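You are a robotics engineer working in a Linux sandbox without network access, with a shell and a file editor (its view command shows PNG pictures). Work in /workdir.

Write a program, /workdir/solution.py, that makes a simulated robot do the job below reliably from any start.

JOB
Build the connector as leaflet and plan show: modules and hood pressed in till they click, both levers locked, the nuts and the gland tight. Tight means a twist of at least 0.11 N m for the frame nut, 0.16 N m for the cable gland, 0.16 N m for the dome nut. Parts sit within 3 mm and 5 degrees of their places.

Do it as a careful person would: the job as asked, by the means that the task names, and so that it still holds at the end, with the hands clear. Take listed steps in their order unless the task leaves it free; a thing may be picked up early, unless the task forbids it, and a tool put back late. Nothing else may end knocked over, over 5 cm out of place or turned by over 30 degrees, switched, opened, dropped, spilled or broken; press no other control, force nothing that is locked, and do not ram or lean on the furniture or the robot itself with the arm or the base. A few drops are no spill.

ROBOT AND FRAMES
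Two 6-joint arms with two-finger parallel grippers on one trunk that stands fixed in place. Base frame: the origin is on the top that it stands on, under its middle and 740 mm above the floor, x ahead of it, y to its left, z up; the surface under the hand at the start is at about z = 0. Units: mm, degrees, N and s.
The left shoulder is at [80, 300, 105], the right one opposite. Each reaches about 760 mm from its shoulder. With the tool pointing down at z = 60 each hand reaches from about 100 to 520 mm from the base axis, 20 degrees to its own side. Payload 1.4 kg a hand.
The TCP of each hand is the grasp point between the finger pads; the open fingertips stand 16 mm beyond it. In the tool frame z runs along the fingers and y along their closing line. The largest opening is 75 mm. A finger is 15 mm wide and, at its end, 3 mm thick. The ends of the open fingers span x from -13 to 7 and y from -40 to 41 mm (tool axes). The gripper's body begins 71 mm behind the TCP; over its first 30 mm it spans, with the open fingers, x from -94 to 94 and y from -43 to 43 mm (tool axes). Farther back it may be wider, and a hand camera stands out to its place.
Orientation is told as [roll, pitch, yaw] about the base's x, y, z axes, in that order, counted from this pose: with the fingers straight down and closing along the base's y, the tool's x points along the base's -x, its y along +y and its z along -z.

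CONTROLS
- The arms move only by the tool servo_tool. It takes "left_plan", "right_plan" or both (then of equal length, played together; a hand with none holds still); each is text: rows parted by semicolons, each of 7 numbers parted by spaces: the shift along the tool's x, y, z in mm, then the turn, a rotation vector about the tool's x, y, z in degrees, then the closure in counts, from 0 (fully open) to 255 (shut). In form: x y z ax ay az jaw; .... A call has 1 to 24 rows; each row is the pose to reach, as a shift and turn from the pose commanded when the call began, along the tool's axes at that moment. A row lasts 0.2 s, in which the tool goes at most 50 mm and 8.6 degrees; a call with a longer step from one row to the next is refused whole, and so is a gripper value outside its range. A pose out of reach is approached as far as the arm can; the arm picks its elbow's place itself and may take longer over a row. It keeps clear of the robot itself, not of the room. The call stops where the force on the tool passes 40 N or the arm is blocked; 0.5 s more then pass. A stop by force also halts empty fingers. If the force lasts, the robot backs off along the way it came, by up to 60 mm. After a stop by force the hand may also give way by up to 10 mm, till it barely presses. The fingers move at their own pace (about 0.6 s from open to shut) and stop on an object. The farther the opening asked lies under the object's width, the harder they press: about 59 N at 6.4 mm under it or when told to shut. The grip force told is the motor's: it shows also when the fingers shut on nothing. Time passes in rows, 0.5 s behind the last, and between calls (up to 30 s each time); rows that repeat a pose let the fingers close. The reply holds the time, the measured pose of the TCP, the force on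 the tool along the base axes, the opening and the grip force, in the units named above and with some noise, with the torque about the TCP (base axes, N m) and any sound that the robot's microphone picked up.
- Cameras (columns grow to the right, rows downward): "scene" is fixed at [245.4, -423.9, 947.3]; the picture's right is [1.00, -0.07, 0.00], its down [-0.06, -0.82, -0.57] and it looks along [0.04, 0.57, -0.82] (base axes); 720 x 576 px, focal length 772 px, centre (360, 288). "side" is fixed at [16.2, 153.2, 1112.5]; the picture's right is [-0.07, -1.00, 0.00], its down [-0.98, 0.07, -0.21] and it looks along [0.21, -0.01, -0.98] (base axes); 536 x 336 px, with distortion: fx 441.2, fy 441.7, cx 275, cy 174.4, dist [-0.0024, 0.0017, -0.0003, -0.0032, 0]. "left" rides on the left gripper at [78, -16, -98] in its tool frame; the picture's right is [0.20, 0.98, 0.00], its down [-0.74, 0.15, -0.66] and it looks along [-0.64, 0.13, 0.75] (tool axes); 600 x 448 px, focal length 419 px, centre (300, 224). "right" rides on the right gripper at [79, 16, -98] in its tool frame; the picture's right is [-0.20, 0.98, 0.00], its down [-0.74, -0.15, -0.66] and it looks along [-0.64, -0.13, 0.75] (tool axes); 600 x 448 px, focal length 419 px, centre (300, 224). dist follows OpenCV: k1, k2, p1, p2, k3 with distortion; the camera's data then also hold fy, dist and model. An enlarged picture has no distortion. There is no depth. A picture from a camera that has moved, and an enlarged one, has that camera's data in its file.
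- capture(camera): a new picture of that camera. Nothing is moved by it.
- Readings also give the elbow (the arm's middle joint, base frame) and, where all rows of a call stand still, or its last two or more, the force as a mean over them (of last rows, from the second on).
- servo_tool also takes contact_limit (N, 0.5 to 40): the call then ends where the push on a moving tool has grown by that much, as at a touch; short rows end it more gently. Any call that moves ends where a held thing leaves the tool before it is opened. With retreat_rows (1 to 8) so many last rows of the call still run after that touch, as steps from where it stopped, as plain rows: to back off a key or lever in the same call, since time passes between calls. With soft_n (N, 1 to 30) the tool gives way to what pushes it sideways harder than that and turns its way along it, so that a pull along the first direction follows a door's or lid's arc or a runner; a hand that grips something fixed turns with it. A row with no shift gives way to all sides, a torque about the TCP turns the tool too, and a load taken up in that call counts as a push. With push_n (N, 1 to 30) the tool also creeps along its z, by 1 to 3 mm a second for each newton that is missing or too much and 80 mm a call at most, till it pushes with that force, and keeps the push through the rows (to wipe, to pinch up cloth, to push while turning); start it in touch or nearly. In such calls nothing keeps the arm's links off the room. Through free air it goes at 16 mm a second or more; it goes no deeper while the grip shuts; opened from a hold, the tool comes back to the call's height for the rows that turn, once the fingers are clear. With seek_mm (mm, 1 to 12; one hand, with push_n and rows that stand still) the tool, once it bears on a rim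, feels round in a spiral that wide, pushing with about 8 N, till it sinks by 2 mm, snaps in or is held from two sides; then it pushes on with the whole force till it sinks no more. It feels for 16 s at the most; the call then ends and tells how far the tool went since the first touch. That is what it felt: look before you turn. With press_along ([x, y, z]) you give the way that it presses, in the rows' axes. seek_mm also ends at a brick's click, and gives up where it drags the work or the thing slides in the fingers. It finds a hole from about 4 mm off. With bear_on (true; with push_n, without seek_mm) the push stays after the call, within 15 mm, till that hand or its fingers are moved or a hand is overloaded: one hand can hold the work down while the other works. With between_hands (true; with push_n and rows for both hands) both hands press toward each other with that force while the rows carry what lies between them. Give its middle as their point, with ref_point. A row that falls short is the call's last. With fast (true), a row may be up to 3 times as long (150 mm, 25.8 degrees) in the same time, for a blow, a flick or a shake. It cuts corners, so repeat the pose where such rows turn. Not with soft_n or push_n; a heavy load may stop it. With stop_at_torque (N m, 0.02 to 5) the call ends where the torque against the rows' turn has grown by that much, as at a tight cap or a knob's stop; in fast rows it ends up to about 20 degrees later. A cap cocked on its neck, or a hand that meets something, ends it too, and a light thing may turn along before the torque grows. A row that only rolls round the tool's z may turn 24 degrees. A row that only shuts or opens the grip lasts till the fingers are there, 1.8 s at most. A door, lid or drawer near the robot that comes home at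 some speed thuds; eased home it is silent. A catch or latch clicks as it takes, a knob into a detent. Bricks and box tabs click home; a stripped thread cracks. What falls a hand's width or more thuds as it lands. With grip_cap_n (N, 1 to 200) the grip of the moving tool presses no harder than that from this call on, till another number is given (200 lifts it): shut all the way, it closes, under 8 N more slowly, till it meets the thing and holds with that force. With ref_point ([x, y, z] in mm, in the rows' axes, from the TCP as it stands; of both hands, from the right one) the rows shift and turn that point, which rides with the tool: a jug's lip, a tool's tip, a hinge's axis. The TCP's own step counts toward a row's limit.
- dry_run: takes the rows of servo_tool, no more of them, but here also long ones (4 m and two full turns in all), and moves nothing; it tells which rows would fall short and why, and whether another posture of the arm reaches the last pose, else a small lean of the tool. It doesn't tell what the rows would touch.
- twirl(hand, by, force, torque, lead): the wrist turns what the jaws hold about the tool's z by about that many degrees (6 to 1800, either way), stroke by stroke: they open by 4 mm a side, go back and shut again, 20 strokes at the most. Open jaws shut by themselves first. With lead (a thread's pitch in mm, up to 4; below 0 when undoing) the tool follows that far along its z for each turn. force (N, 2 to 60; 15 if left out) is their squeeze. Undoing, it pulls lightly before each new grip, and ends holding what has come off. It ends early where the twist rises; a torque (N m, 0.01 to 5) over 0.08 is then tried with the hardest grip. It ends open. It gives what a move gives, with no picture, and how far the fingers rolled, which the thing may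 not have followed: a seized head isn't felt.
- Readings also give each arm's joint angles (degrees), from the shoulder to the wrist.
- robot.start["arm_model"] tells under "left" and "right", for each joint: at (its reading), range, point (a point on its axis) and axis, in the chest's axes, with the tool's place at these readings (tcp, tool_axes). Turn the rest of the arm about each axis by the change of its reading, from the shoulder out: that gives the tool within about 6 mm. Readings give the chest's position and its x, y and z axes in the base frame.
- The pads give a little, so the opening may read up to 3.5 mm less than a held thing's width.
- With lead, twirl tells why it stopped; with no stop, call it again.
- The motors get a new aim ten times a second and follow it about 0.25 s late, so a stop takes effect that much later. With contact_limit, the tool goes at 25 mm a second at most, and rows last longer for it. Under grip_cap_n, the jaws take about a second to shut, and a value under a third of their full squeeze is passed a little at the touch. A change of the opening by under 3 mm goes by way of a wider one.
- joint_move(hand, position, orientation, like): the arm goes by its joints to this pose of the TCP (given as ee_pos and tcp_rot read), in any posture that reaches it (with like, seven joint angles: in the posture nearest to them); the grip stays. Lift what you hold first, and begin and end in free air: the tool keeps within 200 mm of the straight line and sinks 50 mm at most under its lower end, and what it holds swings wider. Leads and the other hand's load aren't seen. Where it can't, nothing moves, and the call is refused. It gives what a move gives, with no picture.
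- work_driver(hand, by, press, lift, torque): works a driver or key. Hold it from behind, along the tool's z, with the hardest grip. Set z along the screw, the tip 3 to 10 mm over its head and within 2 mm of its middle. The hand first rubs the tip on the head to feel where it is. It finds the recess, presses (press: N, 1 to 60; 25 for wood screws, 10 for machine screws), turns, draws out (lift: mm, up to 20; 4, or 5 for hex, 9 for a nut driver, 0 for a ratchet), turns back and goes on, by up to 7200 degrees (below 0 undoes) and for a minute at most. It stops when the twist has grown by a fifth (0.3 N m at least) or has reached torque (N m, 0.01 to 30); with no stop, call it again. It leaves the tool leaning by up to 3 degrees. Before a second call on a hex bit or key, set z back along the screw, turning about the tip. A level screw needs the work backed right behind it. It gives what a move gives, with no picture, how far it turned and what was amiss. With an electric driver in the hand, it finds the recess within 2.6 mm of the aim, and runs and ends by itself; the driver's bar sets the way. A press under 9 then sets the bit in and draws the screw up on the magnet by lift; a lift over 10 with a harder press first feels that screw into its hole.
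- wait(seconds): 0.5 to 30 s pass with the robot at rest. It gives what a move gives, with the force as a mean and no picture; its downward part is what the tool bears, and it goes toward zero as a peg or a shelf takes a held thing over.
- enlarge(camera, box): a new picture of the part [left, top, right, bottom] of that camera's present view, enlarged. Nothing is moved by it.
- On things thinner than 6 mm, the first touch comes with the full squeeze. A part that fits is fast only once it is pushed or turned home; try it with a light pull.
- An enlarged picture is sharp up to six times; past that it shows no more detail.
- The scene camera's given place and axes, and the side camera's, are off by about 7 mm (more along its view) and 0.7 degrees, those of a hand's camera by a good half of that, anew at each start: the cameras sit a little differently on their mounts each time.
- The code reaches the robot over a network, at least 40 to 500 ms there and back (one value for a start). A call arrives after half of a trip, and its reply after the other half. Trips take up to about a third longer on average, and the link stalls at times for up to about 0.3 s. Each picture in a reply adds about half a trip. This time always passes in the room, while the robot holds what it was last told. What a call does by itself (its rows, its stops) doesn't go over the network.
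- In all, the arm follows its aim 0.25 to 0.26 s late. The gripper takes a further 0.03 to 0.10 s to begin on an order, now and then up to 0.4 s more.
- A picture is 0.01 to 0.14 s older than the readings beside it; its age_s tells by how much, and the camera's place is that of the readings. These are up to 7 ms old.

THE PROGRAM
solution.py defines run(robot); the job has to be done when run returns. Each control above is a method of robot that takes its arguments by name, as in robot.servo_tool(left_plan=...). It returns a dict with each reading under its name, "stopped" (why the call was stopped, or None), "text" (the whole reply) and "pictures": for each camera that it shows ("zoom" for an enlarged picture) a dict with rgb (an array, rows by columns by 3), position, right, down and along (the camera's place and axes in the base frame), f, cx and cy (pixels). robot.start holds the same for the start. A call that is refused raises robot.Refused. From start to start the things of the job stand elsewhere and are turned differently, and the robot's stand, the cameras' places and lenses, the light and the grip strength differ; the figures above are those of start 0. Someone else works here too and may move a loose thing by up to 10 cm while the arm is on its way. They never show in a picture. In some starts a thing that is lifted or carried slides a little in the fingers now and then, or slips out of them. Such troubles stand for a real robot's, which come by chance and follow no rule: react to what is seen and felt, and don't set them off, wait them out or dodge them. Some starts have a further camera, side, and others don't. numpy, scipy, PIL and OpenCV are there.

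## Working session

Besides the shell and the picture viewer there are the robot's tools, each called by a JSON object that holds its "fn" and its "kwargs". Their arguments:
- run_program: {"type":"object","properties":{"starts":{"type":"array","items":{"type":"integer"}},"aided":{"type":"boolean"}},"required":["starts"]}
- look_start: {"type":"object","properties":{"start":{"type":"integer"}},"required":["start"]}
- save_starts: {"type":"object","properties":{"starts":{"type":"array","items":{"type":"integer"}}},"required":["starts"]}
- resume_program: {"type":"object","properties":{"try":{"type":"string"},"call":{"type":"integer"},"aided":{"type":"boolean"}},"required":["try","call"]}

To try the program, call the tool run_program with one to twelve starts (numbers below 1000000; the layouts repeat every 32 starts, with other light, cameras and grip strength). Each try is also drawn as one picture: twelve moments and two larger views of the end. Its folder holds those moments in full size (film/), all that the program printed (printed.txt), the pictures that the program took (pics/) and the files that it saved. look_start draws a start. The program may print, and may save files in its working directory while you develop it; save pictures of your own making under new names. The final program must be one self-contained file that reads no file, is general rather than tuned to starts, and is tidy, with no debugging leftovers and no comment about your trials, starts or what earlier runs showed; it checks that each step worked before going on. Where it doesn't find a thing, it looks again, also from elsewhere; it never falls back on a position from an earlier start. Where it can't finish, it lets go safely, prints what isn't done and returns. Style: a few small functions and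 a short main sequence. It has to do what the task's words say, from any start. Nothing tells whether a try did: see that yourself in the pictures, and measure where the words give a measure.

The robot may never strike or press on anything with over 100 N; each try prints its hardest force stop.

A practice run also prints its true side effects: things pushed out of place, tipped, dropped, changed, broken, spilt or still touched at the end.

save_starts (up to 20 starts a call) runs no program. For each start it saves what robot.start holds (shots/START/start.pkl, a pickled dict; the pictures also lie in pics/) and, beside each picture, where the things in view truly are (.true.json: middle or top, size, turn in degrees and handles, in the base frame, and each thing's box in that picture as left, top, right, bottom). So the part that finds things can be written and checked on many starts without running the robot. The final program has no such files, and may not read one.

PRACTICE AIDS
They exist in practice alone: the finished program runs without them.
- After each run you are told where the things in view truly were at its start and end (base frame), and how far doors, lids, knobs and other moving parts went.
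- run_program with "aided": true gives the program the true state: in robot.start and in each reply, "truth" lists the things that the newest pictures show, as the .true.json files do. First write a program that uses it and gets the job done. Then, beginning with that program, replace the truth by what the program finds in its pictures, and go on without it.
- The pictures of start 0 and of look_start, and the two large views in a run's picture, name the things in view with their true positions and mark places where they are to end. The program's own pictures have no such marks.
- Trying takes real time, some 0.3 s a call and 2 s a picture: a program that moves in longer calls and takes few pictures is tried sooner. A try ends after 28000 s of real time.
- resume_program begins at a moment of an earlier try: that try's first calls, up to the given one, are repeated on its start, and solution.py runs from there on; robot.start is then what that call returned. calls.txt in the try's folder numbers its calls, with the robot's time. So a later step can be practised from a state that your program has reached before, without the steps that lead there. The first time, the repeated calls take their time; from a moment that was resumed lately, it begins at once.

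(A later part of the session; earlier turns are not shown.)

{"fn": "run_program", "kwargs": {"starts": [211,216,185,186,188,189], "aided": true}}

```text
start 211: the program ran to its end; ended at 1982 s after 1110 calls; force stops 0; side effects: none; picture: runs/060_start211/film.png
truly, at the start (base frame, mm): module frame middle [249.0, 567.0, 11.0], turned -110.0 degrees; sealing bung middle [438.0, 186.0, 20.0], turned 170.0 degrees; frame nut middle [279.0, 677.0, 13.0], turned 45.0 degrees; frame nut middle [132.0, 429.0, 13.0], turned -37.0 degrees; power module middle [76.0, 32.0, 18.0], turned 12.0 degrees; air module middle [432.0, 260.0, 18.0], turned 174.0 degrees; signal module middle [298.0, -141.0, 18.0], turned 49.0 degrees; signal module middle [148.0, 250.0, 18.0], turned 61.0 degrees; air module middle [387.0, -116.0, 18.0], turned -140.0 degrees; power module middle [195.0, 177.0, 18.0], turned 70.0 degrees; connector hood middle [375.0, 522.0, 33.0], turned -82.0 degrees; cable gland middle [434.0, 392.0, 16.0], turned 2.0 degrees; dome nut middle [420.0, 19.0, 11.0], turned -104.0 degrees; left locking lever middle [283.0, 379.0, 41.0], turned to 35.0 degrees (shut 0.0, open 35.0); right locking lever middle [283.0, 201.0, 41.0], turned to 35.0 degrees (shut 0.0, open 35.0); leaflet middle [590.0, 459.0, 133.0], turned -93.0 degrees
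truly, at the end (base frame, mm): module frame middle [283.0, 290.0, 67.0], turned 90.0 degrees; sealing bung middle [283.0, 290.0, 145.0], turned -136.0 degrees; frame nut middle [283.0, 227.0, 83.0], turned -87.0 degrees; frame nut middle [283.0, 354.0, 83.0], turned -174.0 degrees; power module middle [283.0, 248.0, 78.0], turned -90.0 degrees; air module middle [283.0, 316.0, 78.0], turned 91.0 degrees; signal module middle [283.0, 282.0, 78.0], turned -90.0 degrees; air module middle [283.0, 265.0, 78.0], turned -91.0 degrees; connector hood middle [283.0, 290.0, 91.0], turned 90.0 degrees; cable gland middle [283.0, 290.0, 131.0], turned -37.0 degrees; dome nut middle [283.0, 290.0, 146.0], turned -76.0 degrees
truly, parts that move: left locking lever turns from 0 (shut) to 35 (open) degrees: 35 at the start, 0 to 35 on the way, 0 at the end; right locking lever turns from 0 (shut) to 35 (open) degrees: 35 at the start, -0 to 35 on the way, 0 at the end
Trouble: the signal module is not where it was
Trouble: the signal module is not where it was
Trouble: the signal module is not where it was
Trouble: the power module is not where it was
The connector is built.
calls 1110 clock 1981.6 cpu 167

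start 216: the program ran to its end; ended at 1668 s after 1066 calls; force stops 0; side effects: none; picture: runs/060_start216/film.png
truly, at the start (base frame, mm): module frame middle [115.0, -10.0, 11.0], turned -115.0 degrees; sealing bung middle [110.0, -153.0, 20.0], turned 140.0 degrees; frame nut middle [248.0, 104.0, 13.0], turned -120.0 degrees; frame nut middle [209.0, 299.0, 13.0], turned -22.0 degrees; power module middle [354.0, -421.0, 18.0], turned -5.0 degrees; air module middle [392.0, -23.0, 18.0], turned 3.0 degrees; signal module middle [195.0, -514.0, 18.0], turned 81.0 degrees; signal module middle [119.0, -381.0, 18.0], turned 95.0 degrees; air module middle [153.0, -330.0, 18.0], turned -26.0 degrees; power module middle [494.0, -163.0, 18.0], turned -107.0 degrees; connector hood middle [331.0, 144.0, 33.0], turned 103.0 degrees; cable gland middle [375.0, -340.0, 16.0], turned -79.0 degrees; dome nut middle [428.0, -135.0, 11.0], turned 2.0 degrees; right locking lever middle [283.0, -199.0, 41.0], turned to 35.0 degrees (shut 0.0, open 35.0); module holder middle [263.0, -365.0, 9.0], turned -90.0 degrees; module plan middle [600.0, -348.0, 89.0], turned -110.0 degrees
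truly, at the end (base frame, mm): module frame middle [283.0, -110.0, 67.0], turned -90.0 degrees; sealing bung middle [283.0, -110.0, 145.0], turned 133.0 degrees; air module middle [283.0, -135.0, 78.0], turned 90.0 degrees; signal module middle [283.0, -101.0, 78.0], turned -90.0 degrees; signal module middle [283.0, -118.0, 78.0], turned 90.0 degrees; power module middle [283.0, -152.0, 78.0], turned -90.0 degrees; connector hood middle [283.0, -110.0, 91.0], turned 90.0 degrees; cable gland middle [283.0, -110.0, 131.0], turned -59.0 degrees; dome nut middle [283.0, -110.0, 146.0], turned -26.0 degrees
truly, parts that move: right locking lever turns from 0 (shut) to 35 (open) degrees: 35 at the start, 0 to 35 on the way, 0 at the end; left locking lever turns from 0 (shut) to 35 (open) degrees: 35 at the start, 0.1 to 35 on the way, 0.1 at the end
Trouble: the signal module cannot be got at
The connector is built.
calls 1066 clock 1668.4 cpu 212

start 185: the program ran to its end; ended at 1589 s after 969 calls; force stops 0; side effects: none; picture: runs/060_start185/film.png
truly, at the start (base frame, mm): module frame middle [218.0, 363.0, 11.0], turned 55.0 degrees; sealing bung middle [118.0, -58.0, 20.0], turned 60.0 degrees; frame nut middle [432.0, 108.0, 13.0], turned -151.0 degrees; frame nut middle [347.0, 323.0, 13.0], turned -105.0 degrees; power module middle [333.0, -237.0, 18.0], turned 121.0 degrees; air module middle [257.0, 141.0, 18.0], turned -61.0 degrees; signal module middle [415.0, -31.0, 18.0], turned 153.0 degrees; signal module middle [170.0, -128.0, 18.0], turned -162.0 degrees; air module middle [169.0, -259.0, 18.0], turned -86.0 degrees; power module middle [209.0, -445.0, 18.0], turned -146.0 degrees; connector hood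 middle [310.0, 236.0, 33.0], turned -172.0 degrees; cable gland middle [409.0, 40.0, 16.0], turned -146.0 degrees; dome nut middle [365.0, -413.0, 11.0], turned -3.0 degrees; module holder middle [263.0, -265.0, 9.0], turned -90.0 degrees; module plan middle [599.0, -270.0, 89.0], turned -100.0 degrees; leaflet middle [597.0, 183.0, 133.0], turned -84.0 degrees
truly, at the end (base frame, mm): module frame middle [283.0, -10.0, 67.0], turned -90.0 degrees; sealing bung middle [283.0, -10.0, 145.0], turned 24.0 degrees; frame nut middle [283.0, 54.0, 83.0], turned 126.0 degrees; frame nut middle [283.0, -74.0, 83.0], turned 127.0 degrees; power module middle [283.0, -52.0, 78.0], turned -90.0 degrees; air module middle [283.0, -35.0, 78.0], turned -90.0 degrees; signal module middle [283.0, -18.0, 78.0], turned -90.0 degrees; signal module middle [283.0, -1.0, 78.0], turned -90.0 degrees; air module middle [283.0, 16.0, 78.0], turned 90.0 degrees; power module middle [283.0, 33.0, 78.0], turned -90.0 degrees; connector hood middle [283.0, -10.0, 91.0], turned 90.0 degrees; cable gland middle [283.0, -10.0, 131.0], turned -120.0 degrees; dome nut middle [283.0, -10.0, 146.0], turned 90.0 degrees
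truly, parts that move: right locking lever turns from 0 (shut) to 35 (open) degrees: 35 at the start, 0.2 to 35 on the way, 0.2 at the end; left locking lever turns from 0 (shut) to 35 (open) degrees: 35 at the start, 0.1 to 35 on the way, 0.1 at the end
The connector is built.
calls 969 clock 1588.7 cpu 156

start 186: the program ran to its end; ended at 3413 s after 1426 calls; force stops 0; side effects: conn nut on the floor; picture: runs/060_start186/film.png
truly, at the start (base frame, mm): module frame middle [154.0, 58.0, 11.0], turned 69.0 degrees; sealing bung middle [177.0, -75.0, 20.0], turned -117.0 degrees; frame nut middle [394.0, 169.0, 13.0], turned -44.0 degrees; frame nut middle [292.0, 371.0, 13.0], turned -176.0 degrees; power module middle [172.0, -120.0, 18.0], turned -108.0 degrees; air module middle [376.0, 85.0, 18.0], turned 108.0 degrees; signal module middle [359.0, -222.0, 18.0], turned -176.0 degrees; signal module middle [390.0, -22.0, 18.0], turned -131.0 degrees; air module middle [452.0, -431.0, 18.0], turned -53.0 degrees; power module middle [428.0, -95.0, 18.0], turned 9.0 degrees; connector hood middle [209.0, 244.0, 33.0], turned -56.0 degrees; cable gland middle [378.0, -345.0, 16.0], turned 159.0 degrees; dome nut middle [363.0, -171.0, 11.0], turned -83.0 degrees; module holder middle [263.0, -265.0, 9.0], turned -90.0 degrees; leaflet middle [573.0, 191.0, 133.0], turned -96.0 degrees; module plan middle [602.0, -231.0, 89.0], turned -98.0 degrees
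truly, at the end (base frame, mm): module frame middle [283.0, -10.0, 67.0], turned 90.0 degrees; sealing bung middle [177.0, -75.0, 20.0], turned -117.0 degrees; frame nut middle [-131.0, 322.0, -732.0], turned -7.0 degrees; frame nut middle [283.0, 54.0, 83.0], turned 72.0 degrees; power module middle [172.0, -120.0, 18.0], turned -108.0 degrees; signal module middle [359.0, -222.0, 18.0], turned -176.0 degrees; signal module middle [390.0, -22.0, 18.0], turned -131.0 degrees; air module middle [452.0, -431.0, 18.0], turned -53.0 degrees; power module middle [428.0, -95.0, 18.0], turned 9.0 degrees; connector hood middle [209.0, 244.0, 33.0], turned -56.0 degrees; cable gland middle [378.0, -345.0, 16.0], turned 159.0 degrees; dome nut middle [363.0, -171.0, 11.0], turned -83.0 degrees
truly, parts that move: right locking lever turns from 0 (shut) to 35 (open) degrees: 35 at the start, 35 to 35 on the way, 35 at the end; left locking lever turns from 0 (shut) to 35 (open) degrees: 35 at the start, 35 to 35 on the way, 35 at the end
Trouble: the frame nut has slipped
Trouble: the frame nut is not where it was
Trouble: the frame nut cannot be got at
Trouble: the frame nut cannot be got at
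Trouble: the frame nut is not where it was
Trouble: the frame nut is not where it was
Trouble: the frame nut cannot be got at
Trouble: the frame nut cannot be got at
Not done, as the frame nut cannot be got at: frame nut 2, frame nut 1, frame nut 2, module F, module E, module D, module C, module B, module A, hood, left lever, right lever, gland, bung, dome nut.
calls 1426 clock 3413.0 cpu 444

start 188: the program ran to its end; ended at 1743 s after 1060 calls; force stops 0; side effects: none; picture: runs/060_start188/film.png
truly, at the start (base frame, mm): module frame middle [410.0, 276.0, 11.0], turned -81.0 degrees; sealing bung middle [369.0, 81.0, 20.0], turned 25.0 degrees; frame nut middle [342.0, 383.0, 13.0], turned 42.0 degrees; frame nut middle [450.0, 532.0, 13.0], turned 151.0 degrees; power module middle [132.0, -186.0, 18.0], turned -157.0 degrees; air module middle [183.0, 173.0, 18.0], turned -158.0 degrees; signal module middle [419.0, -219.0, 18.0], turned -74.0 degrees; signal module middle [375.0, -79.0, 18.0], turned 166.0 degrees; air module middle [197.0, 82.0, 18.0], turned -146.0 degrees; power module middle [441.0, 100.0, 18.0], turned 159.0 degrees; connector hood middle [85.0, 504.0, 33.0], turned 18.0 degrees; cable gland middle [117.0, -76.0, 16.0], turned 16.0 degrees; dome nut middle [252.0, -252.0, 11.0], turned 154.0 degrees; left locking lever middle [283.0, 279.0, 41.0], turned to 35.0 degrees (shut 0.0, open 35.0); leaflet middle [600.0, 321.0, 133.0], turned -91.0 degrees; right locking lever middle [283.0, 101.0, 41.0], turned to 35.0 degrees (shut 0.0, open 35.0)
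truly, at the end (base frame, mm): module frame middle [283.0, 190.0, 67.0], turned -90.0 degrees; sealing bung middle [283.0, 190.0, 145.0], turned 76.0 degrees; frame nut middle [283.0, 127.0, 83.0], turned 65.0 degrees; power module middle [283.0, 148.0, 78.0], turned -91.0 degrees; air module middle [283.0, 216.0, 78.0], turned -90.0 degrees; signal module middle [283.0, 182.0, 78.0], turned -91.0 degrees; signal module middle [283.0, 199.0, 78.0], turned 90.0 degrees; air module middle [283.0, 165.0, 78.0], turned -90.0 degrees; power module middle [283.0, 233.0, 78.0], turned 90.0 degrees; connector hood middle [283.0, 190.0, 91.0], turned -90.0 degrees; cable gland middle [283.0, 190.0, 131.0], turned 89.0 degrees; dome nut middle [283.0, 190.0, 146.0], turned -143.0 degrees
truly, parts that move: left locking lever turns from 0 (shut) to 35 (open) degrees: 35 at the start, 0.2 to 35 on the way, 0.2 at the end; right locking lever turns from 0 (shut) to 35 (open) degrees: 35 at the start, 0.2 to 35 on the way, 0.2 at the end
Trouble: the hood is not where it was
The connector is built.
calls 1060 clock 1743.3 cpu 175

start 189: the program ran to its end; ended at 1687 s after 1080 calls; force stops 0; side effects: none; picture: runs/060_start189/film.png
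truly, at the start (base frame, mm): module frame middle [72.0, 140.0, 11.0], turned -102.0 degrees; sealing bung middle [339.0, -468.0, 20.0], turned 84.0 degrees; frame nut middle [151.0, 301.0, 13.0], turned -28.0 degrees; frame nut middle [233.0, 314.0, 13.0], turned -53.0 degrees; power module middle [451.0, -353.0, 18.0], turned -43.0 degrees; air module middle [412.0, -221.0, 18.0], turned 41.0 degrees; signal module middle [81.0, -58.0, 18.0], turned 34.0 degrees; signal module middle [201.0, -438.0, 18.0], turned -49.0 degrees; air module middle [437.0, -76.0, 18.0], turned 153.0 degrees; power module middle [402.0, -11.0, 18.0], turned 147.0 degrees; connector hood middle [344.0, 262.0, 33.0], turned -24.0 degrees; cable gland middle [141.0, -65.0, 16.0], turned -2.0 degrees; dome nut middle [396.0, -147.0, 11.0], turned 15.0 degrees; module holder middle [263.0, -265.0, 9.0], turned -90.0 degrees; module plan middle [585.0, -292.0, 89.0], turned -91.0 degrees; leaflet middle [584.0, 143.0, 133.0], turned -86.0 degrees
truly, at the end (base frame, mm): module frame middle [283.0, -10.0, 67.0], turned -90.0 degrees; sealing bung middle [283.0, -10.0, 145.0], turned 178.0 degrees; frame nut middle [283.0, -74.0, 83.0], turned -58.0 degrees; frame nut middle [283.0, 54.0, 83.0], turned 153.0 degrees; power module middle [283.0, 33.0, 78.0], turned 90.0 degrees; air module middle [283.0, 16.0, 78.0], turned 90.0 degrees; signal module middle [283.0, -18.0, 78.0], turned 90.0 degrees; signal module middle [283.0, -1.0, 78.0], turned 90.0 degrees; air module middle [283.0, -35.0, 78.0], turned -90.0 degrees; power module middle [283.0, -52.0, 78.0], turned -90.0 degrees; connector hood middle [283.0, -10.0, 91.0], turned -90.0 degrees; cable gland middle [283.0, -10.0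, 131.0], turned 32.0 degrees; dome nut middle [283.0, -10.0, 146.0], turned 16.0 degrees
truly, parts that move: right locking lever turns from 0 (shut) to 35 (open) degrees: 35 at the start, -0 to 35 on the way, 0 at the end; left locking lever turns from 0 (shut) to 35 (open) degrees: 35 at the start, -0 to 35 on the way, 0 at the end
Trouble: no free way for the right arm
Trouble: no free way for the left arm
The connector is built.
calls 1080 clock 1686.7 cpu 155
```

```bash
cd /workdir && grep -v " drive " runs/060_start186/dbg.txt | grep -n -B30 -A40 "has slipped" | cut -c1-230 | head -120
```

```text
85-#114 end signal module 0.96 1.00 0.99
86-#114 identify ['signal module'] [383.7 -24.0 21.5] -> 1.19 signal module 1.00 [383.8 -23.4 0.19]
87-#117 sweep [150.0 -345.0 10.0] 886 [-27.2 -0.49 92.0 71.2 65.1 109.5]
88-#118 end air module 0.97 1.00 0.95
89-#118 identify ['air module'] [446.8 -431.1 21.5] -> 0.97 air module 1.00 [448.5 -432.1 3.00]
90-#119 identify ['gland'] [375.5 -342.0 18.0] -> 0.85 gland 1.00 [373.2 -346.2 0.99]
91-#119 CHECKPOINT 00 clock 211.30 cpu 37.35
92-#119 move frame True frame right (36.7, 46.7) 8.83 44.09 9.00 [278.3 -9.61 59.5]
93-#123 part frame 0.57 [22.6 -46.2 6.98 -1.62 -0.04 0.03]
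94-#123 move frame True frame right (36.7, 46.7) 10.45 32.99 9.00 [278.3 -9.61 59.5]
95-#126 part frame 0.76 [7.13 -36.8 0.12 0.35 0.10 -0.08]
96-#126 move frame True frame left (36.7, 46.7) 7.93 28.68 9.00 [278.3 -9.61 59.5]
97-#130 part frame 0.89 [-1.88 -0.81 -6.94 0.67 0.12 0.24]
98-#139 grasp miss [-0.15 0.12 0.32 0.03 0.27 -0.21] [0.70 1.20 -0.50]
99-#140 gripped 36.80 36.70 [0.37 -0.19 0.23 0.03 0.27 -0.21] [-0.30 0.70 -0.90]
100-#143 load frame 0.59 [0.43 -0.97 0.54 -0.09 0.47 -0.21] 36.80
101-#143 work 0.69 [0.32 0.41 -0.07 0.01 -0.00 0.12]
102-#147 load frame 0.56 [-0.34 0.84 -0.70 0.17 -0.21 -0.20] 36.80
103-#147 work 0.59 [-0.81 0.48 -0.46 0.02 -0.03 0.07]
104-#153 lower 13.17 13.32 [-0.77 -0.59 13.3 -0.08 0.39 0.05] [4.40 -7.00 -0.10]
105-#154 lower 7.33 9.01 [-0.20 -0.19 9.01 -0.18 0.39 -0.05] [-0.50 1.00 0.00]
106-#155 lower 1.50 2.52 [-0.76 -0.76 2.52 0.02 0.29 0.04] [0.60 -1.30 -1.20]
107-#158 work 0.66 [0.39 1.24 0.81 0.02 -0.21 0.28]
108-#158 seated frame 0.84 [-0.38 -0.37 0.51 -0.18 -0.03 -0.15] 0.84
109-#158 CHECKPOINT 01 clock 265.10 cpu 45.08
110-#158 move frame nut True frame nut left (16, 26) 8.99 82.00 9.00 [278.4 54.0 75.0]
111-#161 part frame nut 0.70 [2.31 0.12 -0.98 0.16 -0.21 -5.18]
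112-#169 grasp miss [-0.08 0.06 0.26 -0.05 -0.06 0.02] [-0.30 0.10 -0.90]
113-#170 gripped 14.60 16 [-0.27 0.18 0.09 -0.07 -0.06 -0.08] [1.30 -0.80 0.40]
114-#173 load frame nut 0.03 [1.46 -0.69 -15.1 0.11 0.13 -0.00] 0.10
115:#173 TROUBLE the frame nut has slipped
116-#178 identify ['frame nut'] [280.6 52.7 118.4] -> 0.07 frame nut -0.00 [275.5 35.5 85.2]
117-#181 identify ['frame nut'] [280.6 52.7 118.4] -> 0.07 frame nut 0.00 [300.8 52.5 86.2]
118-#183 sweep [0.00 90.0 10.0] 2281 [34.1 -25.9 112.5 72.6 85.6 -93.2]
119-#185 sweep [-30.0 60.0 10.0] 1914 [72.7 -16.2 104.9 77.8 111.6 -88.3]
120-#187 sweep [90.0 210.0 10.0] 1742 [61.9 -2.41 105.1 84.5 130.6 -63.8]
121-#190 sweep [-120.0 -90.0 10.0] 1552 [28.8 -33.0 113.4 83.9 63.7 105.7]
122-#192 sweep [-45.0 15.0 10.0] 1381 [16.6 -23.1 125.8 58.4 42.6 97.9]
123-#195 sweep [120.0 285.0 10.0] 1361 [-20.8 4.18 87.8 82.3 61.5 87.0]
124-#198 sweep [75.0 -375.0 10.0] 1162 [-42.3 -8.56 98.7 79.1 61.7 93.3]
125-#201 sweep [-15.0 435.0 10.0] 868 [-65.5 -29.1 113.3 82.2 64.3 103.9]
126-#203 sweep [60.0 150.0 10.0] 706 [-13.0 -2.56 104.7 82.9 47.9 42.3]
127-#206 sweep [195.0 -255.0 10.0] 700 [-19.1 9.61 84.9 76.2 55.2 51.3]
128-#209 sweep [-180.0 -420.0 10.0] 545 [67.2 26.2 77.0 28.8 47.5 93.5]
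129-#212 sweep [-195.0 405.0 10.0] 505 [67.8 18.0 89.4 25.1 46.6 90.7]
130-#215 sweep [-150.0 -390.0 10.0] 442 [62.2 23.9 79.9 32.1 43.9 88.3]
131-#218 sweep [75.0 -180.0 10.0] 418 [-28.4 0.53 105.4 83.0 42.8 73.8]
132-#218 sweep [-165.0 -465.0 10.0] 402 False
133-#218 sweep [-210.0 450.0 10.0] 394 False
134-#218 sweep [-225.0 -405.0 10.0] 379 False
135-#220 sweep [-165.0 450.0 10.0] 364 [65.9 31.4 69.9 32.4 44.9 89.0]
136-#220 sweep [-210.0 -450.0 10.0] 319 False
137-#222 sweep [150.0 -105.0 10.0] 311 [10.8 -7.10 85.1 77.0 63.6 84.5]
138-#225 sweep [-195.0 -375.0 10.0] 285 [66.8 16.1 91.0 25.5 47.0 92.8]
139-#227 sweep [120.0 450.0 10.0] 262 [-45.4 7.74 84.7 79.5 62.0 93.3]
140-#228 identify ['frame nut'] [286.0 371.5 15.1] -> 0.97 frame nut 1.00 [287.7 373.3 0.65]
141-#231 sweep [120.0 -495.0 10.0] 225 [-35.8 -4.88 95.4 65.8 78.3 94.8]
142-#231 sweep [-255.0 -435.0 10.0] 186 False
143-#231 sweep [-240.0 405.0 10.0] 175 False
144-#233 sweep [-15.0 -90.0 10.0] 164 [58.0 -26.2 110.4 75.9 92.4 66.0]
145-#236 sweep [-165.0 -345.0 10.0] 161 [61.1 13.1 94.1 29.4 43.3 87.2]
146-#236 sweep [-270.0 435.0 10.0] 147 False
147-#240 sweep [-285.0 -480.0 10.0] 137 [-106.9 -46.1 116.1 83.8 86.2 112.1]
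148-#240 sweep [-285.0 480.0 10.0] 103 False
149-#240 sweep [-240.0 480.0 10.0] 95 False
150-#240 sweep [-195.0 495.0 10.0] 88 False
151-#243 sweep [-120.0 240.0 10.0] 78 [72.2 15.8 60.9 71.9 71.6 100.5]
152-#245 sweep [255.0 -105.0 10.0] 69 [6.91 16.7 77.5 62.2 62.5 80.5]
153-#248 sweep [-285.0 525.0 10.0] 64 [-107.8 -42.0 117.0 84.6 84.4 39.7]
154-#251 sweep [-240.0 -360.0 10.0] 52 [83.7 28.7 51.5 64.0 87.4 -114.5]
155-#253 sweep [75.0 465.0 10.0] 43 [19.1 -22.2 124.4 69.7 135.9 -99.2]
```

```bash
cd /workdir && cat src/e_bench.py src/f_survey.py
```

```text
# ---------------------------------------------------------------- the bench: what stands where, and free ways

RAISED = np.array([0, 5, 75, 87, 90, 0.0])
PARKED = np.array([0, -12, 62, 45, 90, 0.0])
UNSURVEYED = Shape(plain=[box(2000, 2000, 0, 80), np.r_[rect(400, 1400, 0, (340, 0)), rect(300, 1400, 285, (390, 0))]])


class Thing:
    def __init__(self, name, shape, place):
        self.name, self.shape, self.pose = name, shape, place


class Part(Thing):
    """A part of the job; its pose is None while it is not known where it lies."""

    def __init__(self, kind, place=None):
        super().__init__(kind.name, kind.shape, place)
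        self.kind = kind
        self.last = None  # where it was before it got lost
        self.in_hand = None  # its pose in the tool's frame while it is held
        self.taken = None  # the tool's pose at which it was picked up
        self.seat = None  # its pose in the base's frame once it is built in


class Bench:
    def __init__(self, robot):
        self.robot = robot
        self.arms = [Arm(robot, 'left'), Arm(robot, 'right')]
        self.busy = None  # the arm that is at work
        self.table, self.base, self.holder, self.unsurveyed = Thing('table', TABLE, pose()), None, None, None
        self.fixtures = [self.table]  # the things that are not to be moved
        self.parts = []  # the parts of the job, wherever they are
        self.raised = {1: 0, -1: 0}  # how far the left lever and the right one are raised
        self.shunned = []  # the arms and their postures at which the present step has failed
        self.barred = []  # those at which a part could not be reached
        self.random = np.random.default_rng(0)

    def other(self, arm):
        return self.arms[arm is self.arms[0]]

    def able(self):
        """The arms that could be calibrated."""
        return [arm for arm in self.arms if arm.table is not None]

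    def nearest(self):
        """The arm that stands nearest to the base."""
        return max(self.able(), key=lambda arm: arm.side * self.base.pose[1, 3])

    def heard(self, sound):
        return any(sound in arm.sounds for arm in self.arms)

    def listen(self):
        """Forget the sounds that were heard so far."""
        for arm in self.arms:
            arm.sounds = ''

    def obstacles(self, *but):
        shape = MAST
        for thing in self.fixtures + self.parts:
            if thing not in but and thing.pose is not None and all(arm.load is not thing for arm in self.arms):
                shape = shape.plus(thing.shape, thing.pose)
        return shape

    def clearance(self, arm, q, obstacles, opening=None, other_q=None):
        """How far the arm stays from the obstacles, the other arm and its own body."""
        hand, links = arm.balls(q, opening)
        balls = np.vstack([hand, links[6:] - (0, 0, 0, 8)])
        others = np.vstack(self.other(arm).balls(self.other(arm).q if other_q is None else other_q))[-51:]
        return min((obstacles.distance(balls[:, :3]) - balls[:, 3]).min(), arm.guard(q, opening) + 4,
                   (cdist(balls[:, :3], others[:, :3]) - balls[:, 3:] - others[:, 3]).min() - 10)

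    def way(self, arm, goal, margin=24):
        """Corners of a way by the joints to the goal that keeps the margin, but near its ends; or None."""
        obstacles = self.obstacles()

        def room(q):
            free = self.clearance(arm, q, obstacles)
            if arm.load:
                corners = apply(arm.tool(q) @ arm.load.in_hand, np.vstack(arm.load.shape.solids))
                free = min(free, obstacles.distance(corners).min())
            return free

        def passable(a, b):
            count = int(np.abs((b - a) / [1.5, 2, 2, 3, 4, 5]).max()) + 2
            for q in self.random.permutation(np.linspace(a, b, count)):
                need = min(margin, *(free - 1 + 0.3 * norm(q - end) for end, free in ends))
                if spare(q) < min(0, spare(arm.q)) or room(q) < need:
                    return False
            return True

        def exits(q):
            """Ways out of a place: straight up where that is free, and on by raising the arm or else anyhow."""
            high = arm.joints(pose(z=50) @ arm.tool(q))
            stem = [q, high] if spare(high) > 0 and passable(q, high) else [q]
            ups = stem[-1] + np.outer((0, 6, 12, 20, 30, 45), (0, -1, -0.3, 0, 0, 0))
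            ways = [[*stem, up] for up in ups if passable(stem[-1], up)]
            if len(ways) < 4:
                ways += [[q, on] for on in self.random.normal(q, 20, (40, 6)) if room(on) > room(q) and passable(q, on)]
            return [[q]] + ways

        if spare(goal) < min(0, spare(arm.q)):
            return None
        ends = [(q, room(q)) for q in (arm.q, goal)]
        for corners in chain([[goal]], low_ways(arm, goal) if arm.load else ()):
            if min(map(spare, corners)) > -99 and all(map(passable, [arm.q, *corners], corners)):
                return corners
        outs, ins = exits(arm.q), exits(goal)
        for k in range(120):
            out, back = (ways[min(k, len(ways) - 1) if k < 8 else self.random.integers(len(ways))] for ways in (outs, ins))
            via = [(out[-1] + back[-1] + 2 * RAISED) / 4 + self.random.normal(0, 20, 6)] if k >= 8 else []
            stops = [out[-1], *via, back[-1]]
            if all(passable(a, b) for a, b in zip(stops, stops[1:])):
                return [*out[1:], *via, *back[::-1]]

    def go(self, arm, goal):
        for _ in range(3):
            margin, corners = 24, self.way(arm, goal)
            while corners is None and margin > 4:
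                margin /= 1.9
                corners = self.way(arm, goal, margin)
            if corners is None:
                break
            sag, speed = (arm.lag() * (0, 1, 1, 1, 0, 0), 60 + 4 * margin) if arm.load else (0, 60 + 7 * margin)
            if arm.follow(np.add(corners, sag), speed) and norm(gap(arm.tool(), arm.tool(goal))) < 20:
                return
            if arm.stopped:
                raise Trouble(f'the {arm.name} arm was stopped on its way')
            arm.anchor()
        raise Trouble(f'no free way for the {arm.name} arm')

    def call_up(self, arm):
        """Get the other arm out of this one's way."""
        self.busy = arm
        if np.abs(self.other(arm).q - PARKED).max() > 5:
            self.go(self.other(arm), PARKED)

    def viewpoints(self, arm, target, distances, slants=(0, 20, 40)):
        """Joint positions, free of obstacles, from which the camera sees the target past the fingers."""
        obstacles, aim = self.obstacles(), pose(rx=-12) @ inv(arm.mount)
        for distance, slant in product(distances, slants):
            for azimuth, roll in product(range(0, 360, 45 if slant else 360), range(0, 360, 30)):
                eye = pose(*target, rz=azimuth) @ pose(ry=slant) @ pose(z=distance, rz=roll) @ DOWN
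                q = arm.joints(eye @ aim, 0)
                if spare(q) > 3 and self.clearance(arm, q, obstacles, other_q=PARKED) > 25:
                    yield q


def low_ways(arm, goal):
    """Ways that keep a load near the table, the lowest first: up to a level, across in a bow and down."""
    for level, bow in product((0, 130, 170, 210, 250), (0, -60, 60, -120)):
        corners = []
        for share in np.linspace(0, 1, 5):
            q = arm.q + share * (goal - arm.q)
            outward = pose(rz=-arm.side * q[0])[:2, 0] * bow * math.sin(math.pi * share)
            corners.append(arm.joints(pose(*outward, max(0, level - arm.tool(q)[2, 3])) @ arm.tool(q), 25))
        yield [*corners, goal]


# ---------------------------------------------------------------- finding the base and calibrating on it

def blobs(mask, least):
    """The middles of a mask's patches, the largest first."""
    _, _, stats, middles = cv2.connectedComponentsWithStats(mask.astype(np.uint8))
    return [middles[k] for k in 1 + np.argsort(-stats[1:, 4]) if stats[k, 4] >= least]


def best_fit(view, shape, guesses, reach, sigmas, keep=3):
    """Slide each guess, fit the most likely ones and give the best as (pose, share, information)."""
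    slid = sorted((view.slide(shape, T, reach) for T in guesses), key=lambda found: -found[0])
    fits = [view.fit(shape, T, leeway(sigmas, T), (8, 6, 4, 3, 3, 2, 2)) for _, T in slid[:keep]]
    return max(fits, key=lambda fit: fit[1], default=(None, 0, None))


def spot_base(view):
    """The base's pose, if its yellow strip leads to a good fit."""
    r, g, b = np.moveaxis(view.rgb.astype(float), 2, 0)
    for middle in blobs((g > 1.7 * b + 15) & (g > 0.7 * r) & (r > g) & view.free, 80)[:4]:
        guesses = [pose(*view.ground(middle, 8)[:2], rz=yaw) @ pose(43) for yaw in range(-90, 91, 5)]
        T, share, _ = best_fit(view, BASE, guesses, 24, (20, 20, 20, 4, 4, 4), keep=5)
        note('base?', share, T[:3, 3], heading(T))
        if share > 0.5 and abs(T[2, 3]) < 45 and T[2, 2] > 0.97:
            return T


def find_base(bench):
    """Sweep both cameras over the middle of the table; the arms turn inward only, as a wall may be near."""
    for reach, turn, arm in product((5, 18, -8), (0, 25, 50), bench.arms):
        bench.call_up(arm)
        bench.go(arm, np.array([turn, reach, 83 - 0.7 * reach, 87, 58, 90]))
        T = spot_base(arm.look())
        if T is not None:
            return arm, T
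    raise Trouble('the base was not found')


def varied(positions, count):
    """So many of the joint positions, as unlike each other as can be."""
    scaled = np.array(positions) / [25, 15, 15, 25, 20, 60]
    chosen = [0]
    while len(chosen) < min(count, len(positions)):
        chosen.append(cdist(scaled, scaled[chosen]).min(1).argmax())
    return [positions[k] for k in chosen]


def adjust(arms, marks, sightings):
    """Find the arms' errors and the marks' places that agree best with all sightings of the marks."""
    count = len(ERRORS)
    for _ in range(6):
        A = np.diag(1 / np.r_[ERRORS, ERRORS, [30] * 3 * len(marks)] ** 2)
        b = -A @ np.r_[arms[0].errors, arms[1].errors, np.zeros(3 * len(marks))]
        for arm, q, mark, seen, info in sightings:
            camera = arm.tool(q) @ arm.mount
            miss, J = gap(camera, mark.pose @ inv(seen)), np.zeros((6, len(b)))
            J[:, count * arms.index(arm):][:, :count] = arm.effects(q)
            J[:, 2 * count + 3 * marks.index(mark):][:, :3] = -carry(inv(camera) @ mark.pose)[:, [0, 1, 5]]
            weighted = J.T @ info / np.sqrt(1 + miss @ info @ miss / 9)
            A, b = A + weighted @ J, b + weighted @ miss
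        step = np.linalg.solve(A, b)
        for arm, change in zip(arms, step[:2 * count].reshape(2, -1)):
            arm.errors = arm.errors + change
        for mark, (x, y, yaw) in zip(marks, step[2 * count:].reshape(-1, 3)):
            mark.pose = mark.pose @ pose(x, y, rz=yaw)


def sighting(view, mark, guess, reach):
    """Measure a mark from a view: where it lies before the camera, and how that is to be weighed."""
    guesses = [guess @ pose(rz=yaw) for yaw in (-6, -3, 0, 3, 6)]
    T, share, info = best_fit(view, mark.shape, guesses, reach, (reach, reach, reach, 4, 4, 4))
    note('sighting', view.arm.name, mark.name, view.q, share, T is not None and gap(guess, T))
    if share < 0.45:
        return []
    seen = inv(view.camera) @ T
    spread = carry(seen) @ inv(0.05 * info + leeway([30] * 6)) @ carry(seen).T + np.diag([0.5] * 3 + [0.15] * 3) ** 2
    return [(view.arm, view.q, mark, seen, inv(spread))]


def tour(bench, arm, marks):
    """Pictures of the marks from postures of the arm that are as unlike each other as can be."""
    bench.call_up(arm)
    for distances, slants in (((260, 350, 440), (0, 25, 45)), ((400, 500, 600), (45, 55, 65))):
        stands = [q for mark in marks for q in bench.viewpoints(arm, mark.pose[:3, 3], distances, slants)]
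        if len(stands) > 30:
            break
    stands = varied([arm.q] + stands, 10)[1:]
    while stands:
        stands.sort(key=lambda q: np.abs(q - arm.q).max())
        corners = bench.way(arm, stands.pop(0))
        if corners and arm.follow(corners):
            yield arm.look()


def calibrate(bench):
    """Find the base, then look at it and at the holder beside it with each arm; give the pictures taken."""
    for arm in bench.arms:
        for turn in (0, 25, 50):
            bench.go(arm, RAISED + (turn, 0, 0, 0, 0, turn))
            if arm.fit_mount():
                break
        arm.set_jaws(0)
    first, seen = find_base(bench)
    bench.base = Thing('base', base_shape(), upright(seen))
    bench.holder = Thing('holder', HOLDER, bench.base.pose @ pose(-20, -255, rz=90))
    bench.unsurveyed = Thing('unsurveyed', UNSURVEYED, bench.base.pose)
    marks, around = [bench.base, bench.holder], [Thing('walls', WALLS, bench.base.pose), bench.unsurveyed]
    bench.fixtures += marks + around
    views, sightings = [], sighting(first.look(), bench.base, seen, 10)
    for arm in (first, bench.other(first)):
        for view in tour(bench, arm, marks):
            show('cal', view)
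            views.append(view)
            reach = 20 if sum(s[0] is arm for s in sightings) > 3 else 55
            for mark in marks:
                if len(view.samples(view.edges(mark.shape, mark.pose), mark.pose)[0]) > 130:
                    sightings += sighting(view, mark, mark.pose, reach)
            adjust(bench.arms, marks, sightings)
            for thing in around:
                thing.pose = bench.base.pose
        if sum(s[0] is arm for s in sightings) > 4:
            arm.table = table_shade([view for view in views if view.arm is arm])
        note('calibrated', arm.name, sum(s[0] is arm for s in sightings), arm.errors, bench.base.pose[:3, 3])
    for view in views:
        view.camera = view.arm.tool(view.q) @ view.arm.mount
    return [view for view in views if view.arm in bench.able()]
# ---------------------------------------------------------------- finding the loose things

CELLS = np.stack(np.meshgrid(np.arange(-285, 260, 15), np.arange(-540, 541, 15), 10), -1).reshape(-1, 3)


def mask_arms(bench, view):
    """Take the pixels that the arms cover out of the view."""
    mask = np.zeros(view.free.shape, np.uint8)
    for arm in bench.arms:
        hand, links = arm.balls(arm.q)
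        balls = links if arm is view.arm else np.vstack([hand + (0, 0, 0, 8), links])
        depths = apply(inv(view.camera), balls[:, :3])[:, 2]
        for at, radius, depth in zip(view.pixels(balls[:, :3]), balls[:, 3], depths):
            if depth > 110:
                cv2.circle(mask, at.round().astype(int).tolist(), int(1.15 * radius * view.f / depth), 1, -1)
    view.free &= mask == 0


def in_sight(view, points, obstacles):
    at = view.pixels(points).round().astype(int)
    ok = (at > 30).all(1) & (at < view.size - 30).all(1) & (norm(points - view.camera[:3, 3], axis=1) < 520)
    ok[ok] = cv2.erode(view.free.astype(np.uint8), np.ones((31, 31)))[at[ok, 1], at[ok, 0]]
    ok[ok] = ~obstacles.hides(view.camera[:3, 3], points[ok])
< truncated lines 307-352 >
..._shade(views):
    """The table's redness and blueness in these pictures of one camera."""
    found = np.hstack([np.array(shades(view))[:2, ::8, ::8][:, view.free[::8, ::8]] for view in views])
    return np.median(found[:, found[0] - found[1] > 0.1], axis=1)


def colours(view):
    """Masks of the parts' colours, told from the table's."""
    u, v, light = shades(view)
    u, v = u - view.arm.table[0], v - view.arm.table[1]
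    table = np.hypot(u, v) < 0.05
    light = light - np.median(light[table] if table.any() else light)
    red, blue = u > 0.3, v > 0.33
    brass, grey = (v < -0.19) & ~red, (v - u > 0.15) & ~blue
    return {'red': red, 'blue': blue, 'brass': brass, 'grey': grey, 'table': table,
            'beige': (u + v < -0.055) & (v < 0.05) & (v > -0.3),
            'black': (grey & (light < 0.1)) | ((light < -0.8) & (np.hypot(u, v) < 0.2)),
            'silver': (v - u > 0.08) & ~blue & (light > -0.45)}


def find_board(bench, name, shape, near, views):
    """Find a board near a place, as a white face with table before and beside it; also tell whether that is sure."""
    face = shape.solids[0][:4]
    rim = np.vstack([np.linspace(a, b, 12) for a, b in zip(face, np.roll(face, -1, 0))])
    outward = 10 * unit(rim - face.mean(0))
    points = np.vstack([rim - outward, (rim + outward).clip((-999, -999, 0), 999)])
    places = [near @ pose(x, y, rz=yaw)
              for x, y, yaw in product(range(-80, 81, 10), range(-130, 131, 13), range(-28, 29, 4))]
    spots, scores = np.array([apply(T, points) for T in places]), 0
    for view in views:
        masks = colours(view)
        sign = np.pad((masks['silver'] * 1.0 - 2 * masks['table']) * view.free, 1)
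        u, v = np.moveaxis(np.int32(view.pixels(spots) + 1.5).clip(0, view.size + 1), 2, 0)
        scores += sign[v, u][:, :len(rim)].sum(1) - sign[v, u][:, len(rim):].clip(-1, 0.3).sum(1)
    T, best = places[np.argmax(scores)], 0
    prior = leeway((8, 8, 2, 0.5, 0.5, 2))
    for view in views:
        fitted, share, info = view.fit(shape, T, prior, (12, 8, 6, 4, 3, 2))
        if share > 0.4:
            T, prior, best = fitted, prior + 0.02 * info, max(best, share)
    spread = np.sqrt(np.diag(inv(prior)))[:2]
    note('board', name, max(scores), best, spread, gap(bench.base.pose, T))
    return Thing(name, shape, upright(T) @ pose(-4)), spread.max() < 4


def floors(bench, view, pixel, kind):
    """The heights of the level surfaces on which a part that is seen at the pixel may rest."""
    heights, tops = [0], [apply(part.pose, 2 * part.kind.middle)[2] for part in bench.parts if part.seat is not None]
    levels = [(bench.base, (50, 154, z)) for z in sorted({65.5, *np.round(tops)})[-2:]]
    for thing, (x, y, z) in ((bench.base, PLATE), (bench.holder, HOLDER_SIZE), *levels):
        at = apply(inv(thing.pose), view.ground(pixel, z + kind.middle[2]))
        if abs(at[0]) < x / 2 + 4 and abs(at[1]) < y / 2 + 4:
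            heights.append(z)
    return heights


def likeness(view, masks, kind, T, share):
    """How well a part at T explains the picture's edges and colours; near 1 for the true one."""
    shown = view.cover(kind.shape, T, 1) & view.free
    outline = kind.shape.outline(apply(inv(T), view.eye))
    seen = len(view.samples(view.edges(kind.shape, T), T)[0]) / (len(outline) + 1)
    if seen < 0.2 or not shown.any():
        return 0
    near = np.zeros(shown.shape, np.uint8)
    for at in view.samples(outline, T)[1].round().astype(int).tolist():
        cv2.circle(near, at, round(1 + 0.8 * view.f / norm(T[:3, 3] - view.eye)), 1, -1)
    energy = (view.slopes[0][shown] + view.slopes[2][shown]).clip(10, 200) - 9.9
    explained, coloured = energy @ near[shown] / energy.sum(), masks[kind.colour][shown].mean()
    return 1.4 * share * explained ** 0.5 * min(1, 0.2 + coloured / 0.6) * min(1, 0.3 + seen)


def right_way_up(view, kind, T):
    """A module's pose or its reverse, by whether the end in view has contacts; T itself if no end shows well."""
    facing = unit(view.eye - apply(T, kind.middle)) @ T[:3, 2]
    ends = [T, T @ kind.twins[0]][::1 if facing > 0 else -1]
    points = apply(ends[0], MODULE_TOP)
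    at = np.float32(view.pixels(points))
    shown = cv2.remap(np.uint8(view.free), at, None, cv2.INTER_NEAREST).mean()
    shown -= view.hiders.hides(view.eye, points[::6, ::7].reshape(-1, 3)).mean()
    match = max(np.abs(cv2.matchTemplate(tone, pattern, cv2.TM_CCOEFF_NORMED)).max() for pattern in kind.patterns
                for tone in cv2.split(detail(cv2.remap(view.tone, at, None, cv2.INTER_LINEAR))))
    note('end', kind.name, facing, shown, match)
    if match > 0.48 and abs(facing) > 0.25:
        return ends[0]
    return ends[1] if match < 0.36 and shown > 0.7 and abs(facing) > 0.42 else T


def best_match(view, kind, guesses, sigmas, axes=np.eye(4), twins=True, doubt=0.05):
    """Fit each guess, with these spreads along the axes, and give the likeness and the pose of the best.

    With doubt, a fit counts for less if it ends far from the first guess or shows fewer edges.
    """
    def match(T):
        T, share, _ = view.fit(kind.shape, T, leeway(sigmas, inv(axes) @ T), (10, 7, 5, 3, 2, 2))
        return likeness(view, masks, kind, T, share), T

    def trust(T):
        change = gap(guesses[0] @ pose(*kind.middle), T @ pose(*kind.middle))
        far, tilted = (1 - np.exp(-part @ part / 36) for part in (change[:3], change[3:5]))
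        return (1 - doubt * far / 2) * (1 - doubt * tilted) * len(view.edges(kind.shape, T)) ** (1.3 * doubt)

    masks = colours(view)
    best = max(map(match, guesses), key=lambda fit: fit[0] * trust(fit[1]))
    if twins and kind.patterns:
        T = right_way_up(view, kind, best[1])
        return best if T is best[1] else match(T)
    return ranked([best, *((0.93 * score, T) for score, T in map(match, best[1] @ kind.twins))])[0] if twins else best


def locate(view, kind, expected, others, reach, sigmas, axes=np.eye(4), doubt=0.1):
    """Fit a part where it is expected, and within reach of the other poses along the axes' x and y."""
    small = view.shrunk(2)
    slid = ranked(small.slide(kind.shape, T, reach, axes) for T in others)
    _, T = best_match(view, kind, [expected] + [T for _, T in slid[:13]], sigmas, axes, False, doubt)
    return best_match(view, kind, [T], sigmas, axes)


def guesses_near(bench, view, kind, point, rests):
    """The most likely poses of a part that is seen near a point and rests in one of these ways."""
    pixel, reach, slid = view.pixels(point), max(11, kind.radius - 10), []
    small = view.shrunk(max(1, round(view.f / norm(point - view.eye) / max(0.8, min(1.6, 24 / reach)))))
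    for rest, floor in product(rests, floors(bench, view, pixel, kind)):
        at = view.ground(pixel, floor + apply(rest, kind.middle)[2])
        yaws = np.arange(0, kind.period if abs(rest[2, 2]) > 0.99 else 360, min(12, 400 / kind.radius))
        slid += ranked(small.slide(kind.shape, pose(*at[:2], floor, rz=yaw) @ rest, reach) for yaw in yaws)[:3]
    return [T for _, T in ranked(slid)[:6]]


def recognise(bench, view, kinds, point, earlier):
    """The kind and pose that explain best what is seen near a point: (likeness, kind, pose)."""
    found = []
    for kind in kinds:
        guesses = earlier + guesses_near(bench, view, kind, point, kind.rests[:1 if kind.radius > 50 else 4])
        score, T = best_match(view, kind, guesses, (6, 6, 2.5, 1.5, 1.5, 8))
        found.append((score * (0.98 + 0.02 * T[2, 2] - 0.15 * (T[2, 2] < -0.85)), kind, T))
    best = score, kind, T = ranked(found)[0]
    if 0.2 < score < 0.8:
        guesses = [T] + guesses_near(bench, view, kind, point, kind.slants + kind.rests[1:])
        score, T = best_match(view, kind, guesses, (6, 6, 6, 12, 12, 12))
        best = ranked([best, (score * (0.86 + 0.02 * T[2, 2] - 0.15 * (T[2, 2] < -0.85)), kind, T)])[0]
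    return best


def spots(bench, view, masks, kind, on_base):
    """The places where the picture shows a patch of this kind's colour and size that no known thing explains."""
    mask = masks[kind.colour] & view.free
    if kind.colour in ('grey', 'silver', 'black'):
        mask &= ~view.cover(MAST, grow=7) & ~view.cover(FEET, grow=7)
    for thing in bench.fixtures + bench.parts:
        below = thing is bench.base or thing in bench.parts and thing.seat is not None and thing.kind.colour != kind.colour
        if thing.pose is not None and thing.shape not in (TABLE, WALLS, UNSURVEYED) and not (on_base and below):
            shape = HOUSING if thing is bench.base and kind.colour not in ('grey', 'silver') else thing.shape
            if thing is not bench.holder or kind.colour in ('beige', 'brass', 'silver', 'grey'):
                mask &= ~view.cover(shape, thing.pose, 5)
    _, labels, stats, middles = cv2.connectedComponentsWithStats(np.uint8(mask))
    for k in 1 + np.flatnonzero(stats[1:, 4] > 25):
        size = kind.radius * view.f / norm(view.ground(middles[k]) - view.eye)
        if 0.25 < stats[k, 4] / size ** 2 < 9:
            density = cv2.GaussianBlur(np.float32(labels == k)[::3, ::3], (0, 0), size / 6)
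            while density.max() > 0.2:
                peak, at = cv2.minMaxLoc(density)[1::2]
                cv2.circle(density, at, int(size / 2) + 1, 0, -1)
                point = view.ground(3 * np.array(at), 1.2 * kind.middle[2])
                if point[0] > -10 and (np.abs(apply(inv(bench.base.pose), point))[:2] < (350, 620)).all():
                    yield peak, point


def on_plate(bench, view, kind):
    """The best match for a part that stands on the base's plate, against which grey and black do not show."""
    places = [bench.base.pose @ pose(42 * side, y, 8) for side, y in product(SIDES, range(-90, 91, 30))]
    shown = in_sight(view, np.array([apply(T, 2 * kind.middle) for T in places]), view.hiders)
    slid = ranked(view.slide(kind.shape, places[k] @ pose(rz=yaw), 16)
                  for k, yaw in product(np.flatnonzero(shown), range(0, kind.period, 15)))
    return best_match(view, kind, [T for _, T in slid[:3]], (6, 6, 2.5, 1.5, 1.5, 8)) if slid else (0, None)


def identify(bench, arm, kinds, point, *earlier):
    """Take a close picture of a point and recognise the part there; give (likeness, kind, pose)."""
    radius = max(kind.radius for kind in kinds)
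    view = arm.look(point, radius + 25)
    mask_arms(bench, view)
    view.hiders = bench.obstacles(bench.unsurveyed)
    score, kind, T = recognise(bench, view, kinds, point, list(earlier))
    note('identify', [k.name for k in kinds], point, '->', score, kind.name, T[2, 2], T[:3, 3])
    show('identify', view, (kind.shape, T))
    return score, kind, T


def lost(bench, kind=None):
    return [part for part in bench.parts if part.pose is None and kind in (None, part.kind)]


def record(bench, kind, T):
    """Take a find for the part that is known to be about there, or else for a lost one."""
    known = [part for part in bench.parts if part.kind is kind and part.pose is not None
             and norm(apply(part.pose, kind.middle) - apply(T, kind.middle)) < 22]
    for part in (known + lost(bench, kind))[:1]:
        if part.seat is None:
            part.pose = T


def examine(bench, view, failed, on_base):
    """Recognise the lost parts that the view shows; give the finds that are not sure."""
    masks, unsure, view.hiders = colours(view), [], Shape().plus(bench.base.shape, bench.base.pose)
    for kind in KINDS.values():
        tried = []
        while lost(bench, kind) and len(tried) < 4:
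            places = [point for _, point in ranked(spots(bench, view, masks, kind, on_base))
                      if all(norm(point - old) > kind.radius for old in tried)
                      and sum(colour == kind.colour and norm(point - old) < kind.radius for colour, old in failed) < 3]
            if not places:
                break
            tried.append(places[0])
            score, seen, T = identify(bench, view.arm, [k for k in KINDS.values() if k.colour == kind.colour], places[0])
            if score > 0.65 and T[2, 2] > 0.98:
                record(bench, seen, T)
            else:
                failed.append((kind.colour, places[0]))
                unsure.append((score, seen, T))
        if lost(bench, kind) and kind.colour in ('black', 'silver'):
            score, T = on_plate(bench, view, kind)
            unsure.append((score - 0.2, kind, T))
    known = bench.obstacles(bench.unsurveyed, bench.table)
    return ranked(find for find in unsure if find[0] > 0.3 and known.distance(apply(find[2], [find[1].middle])) > 0)


def inspect(bench, kind, T, least):
    """Take a second look at a find, from near by and along its axis, where its ends can be told apart."""
    middle, axis = apply(T, kind.middle), unit(T[:3, 2] + bench.random.normal(0, 0.25, 3))
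    view = view_of(bench, middle + (0, 0, kind.radius + 3), (230, 300), axis) if lost(bench, kind) else None
    if view is not None:
        score, _, T = identify(bench, view.arm, [kind], middle, T)
        if score > least:
            record(bench, kind, T)


def search(bench):
    """Find all lost parts, beginning where they were last seen; look again from elsewhere where that fails."""
    cells = apply(bench.base.pose, CELLS)
    for turn, along in enumerate(2 * ((0, 0, 1), (-0.5, 0, 0.87), (0, 0.6, 0.8), (0, -0.6, 0.8))):
        hope, failed = np.exp(-(CELLS[:, 0] / 250) ** 2 - (CELLS[:, 1] / 500) ** 2), []
        least = max(0.43, 0.55 - 0.04 * turn)
        for part in lost(bench) * 2:
            if part.last is not None:
                hope += 50 * np.exp(-(norm(cells[:, :2] - part.last[:2, 3], axis=1) / 80) ** 2)
                inspect(bench, part.kind, part.last, least)
        for view in sweep(bench, hope, along) if lost(bench) else ():
            show('sweep', view)
            for _, kind, T in examine(bench, view, failed, turn > 0):
                inspect(bench, kind, T, least)
            if not lost(bench):
                return
    if lost(bench):
        raise Missing(f'the {lost(bench)[0].name} was not found')


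def survey(bench, views):
    """Find the two boards and all the parts; a board whose ends do not show is given room on both sides."""
    for name, shape, x, y, end in (('leaflet', LEAFLET, 200, 175, 210), ('plan', PLAN, 210, -250, -135)):
        near = bench.base.pose @ pose(x, y)
        for along in (1, -1, 0.6, 1.3, -0.5):  # the outer end first
            view = view_of(bench, apply(near, (0, along * end, 30)), (400, 460), near[:3, :3] @ (-0.6, 0, 0.8))
            views = views + [view] * bool(view)
            board, sure = find_board(bench, name, shape, near, views)
            if sure:
                bench.fixtures.append(board)
                break
        else:
            bench.fixtures += [Thing(name, shape, board.pose @ pose(-10, aside)) for aside in (-90, 90)]
    search(bench)
    bench.fixtures.remove(bench.unsurveyed)
```

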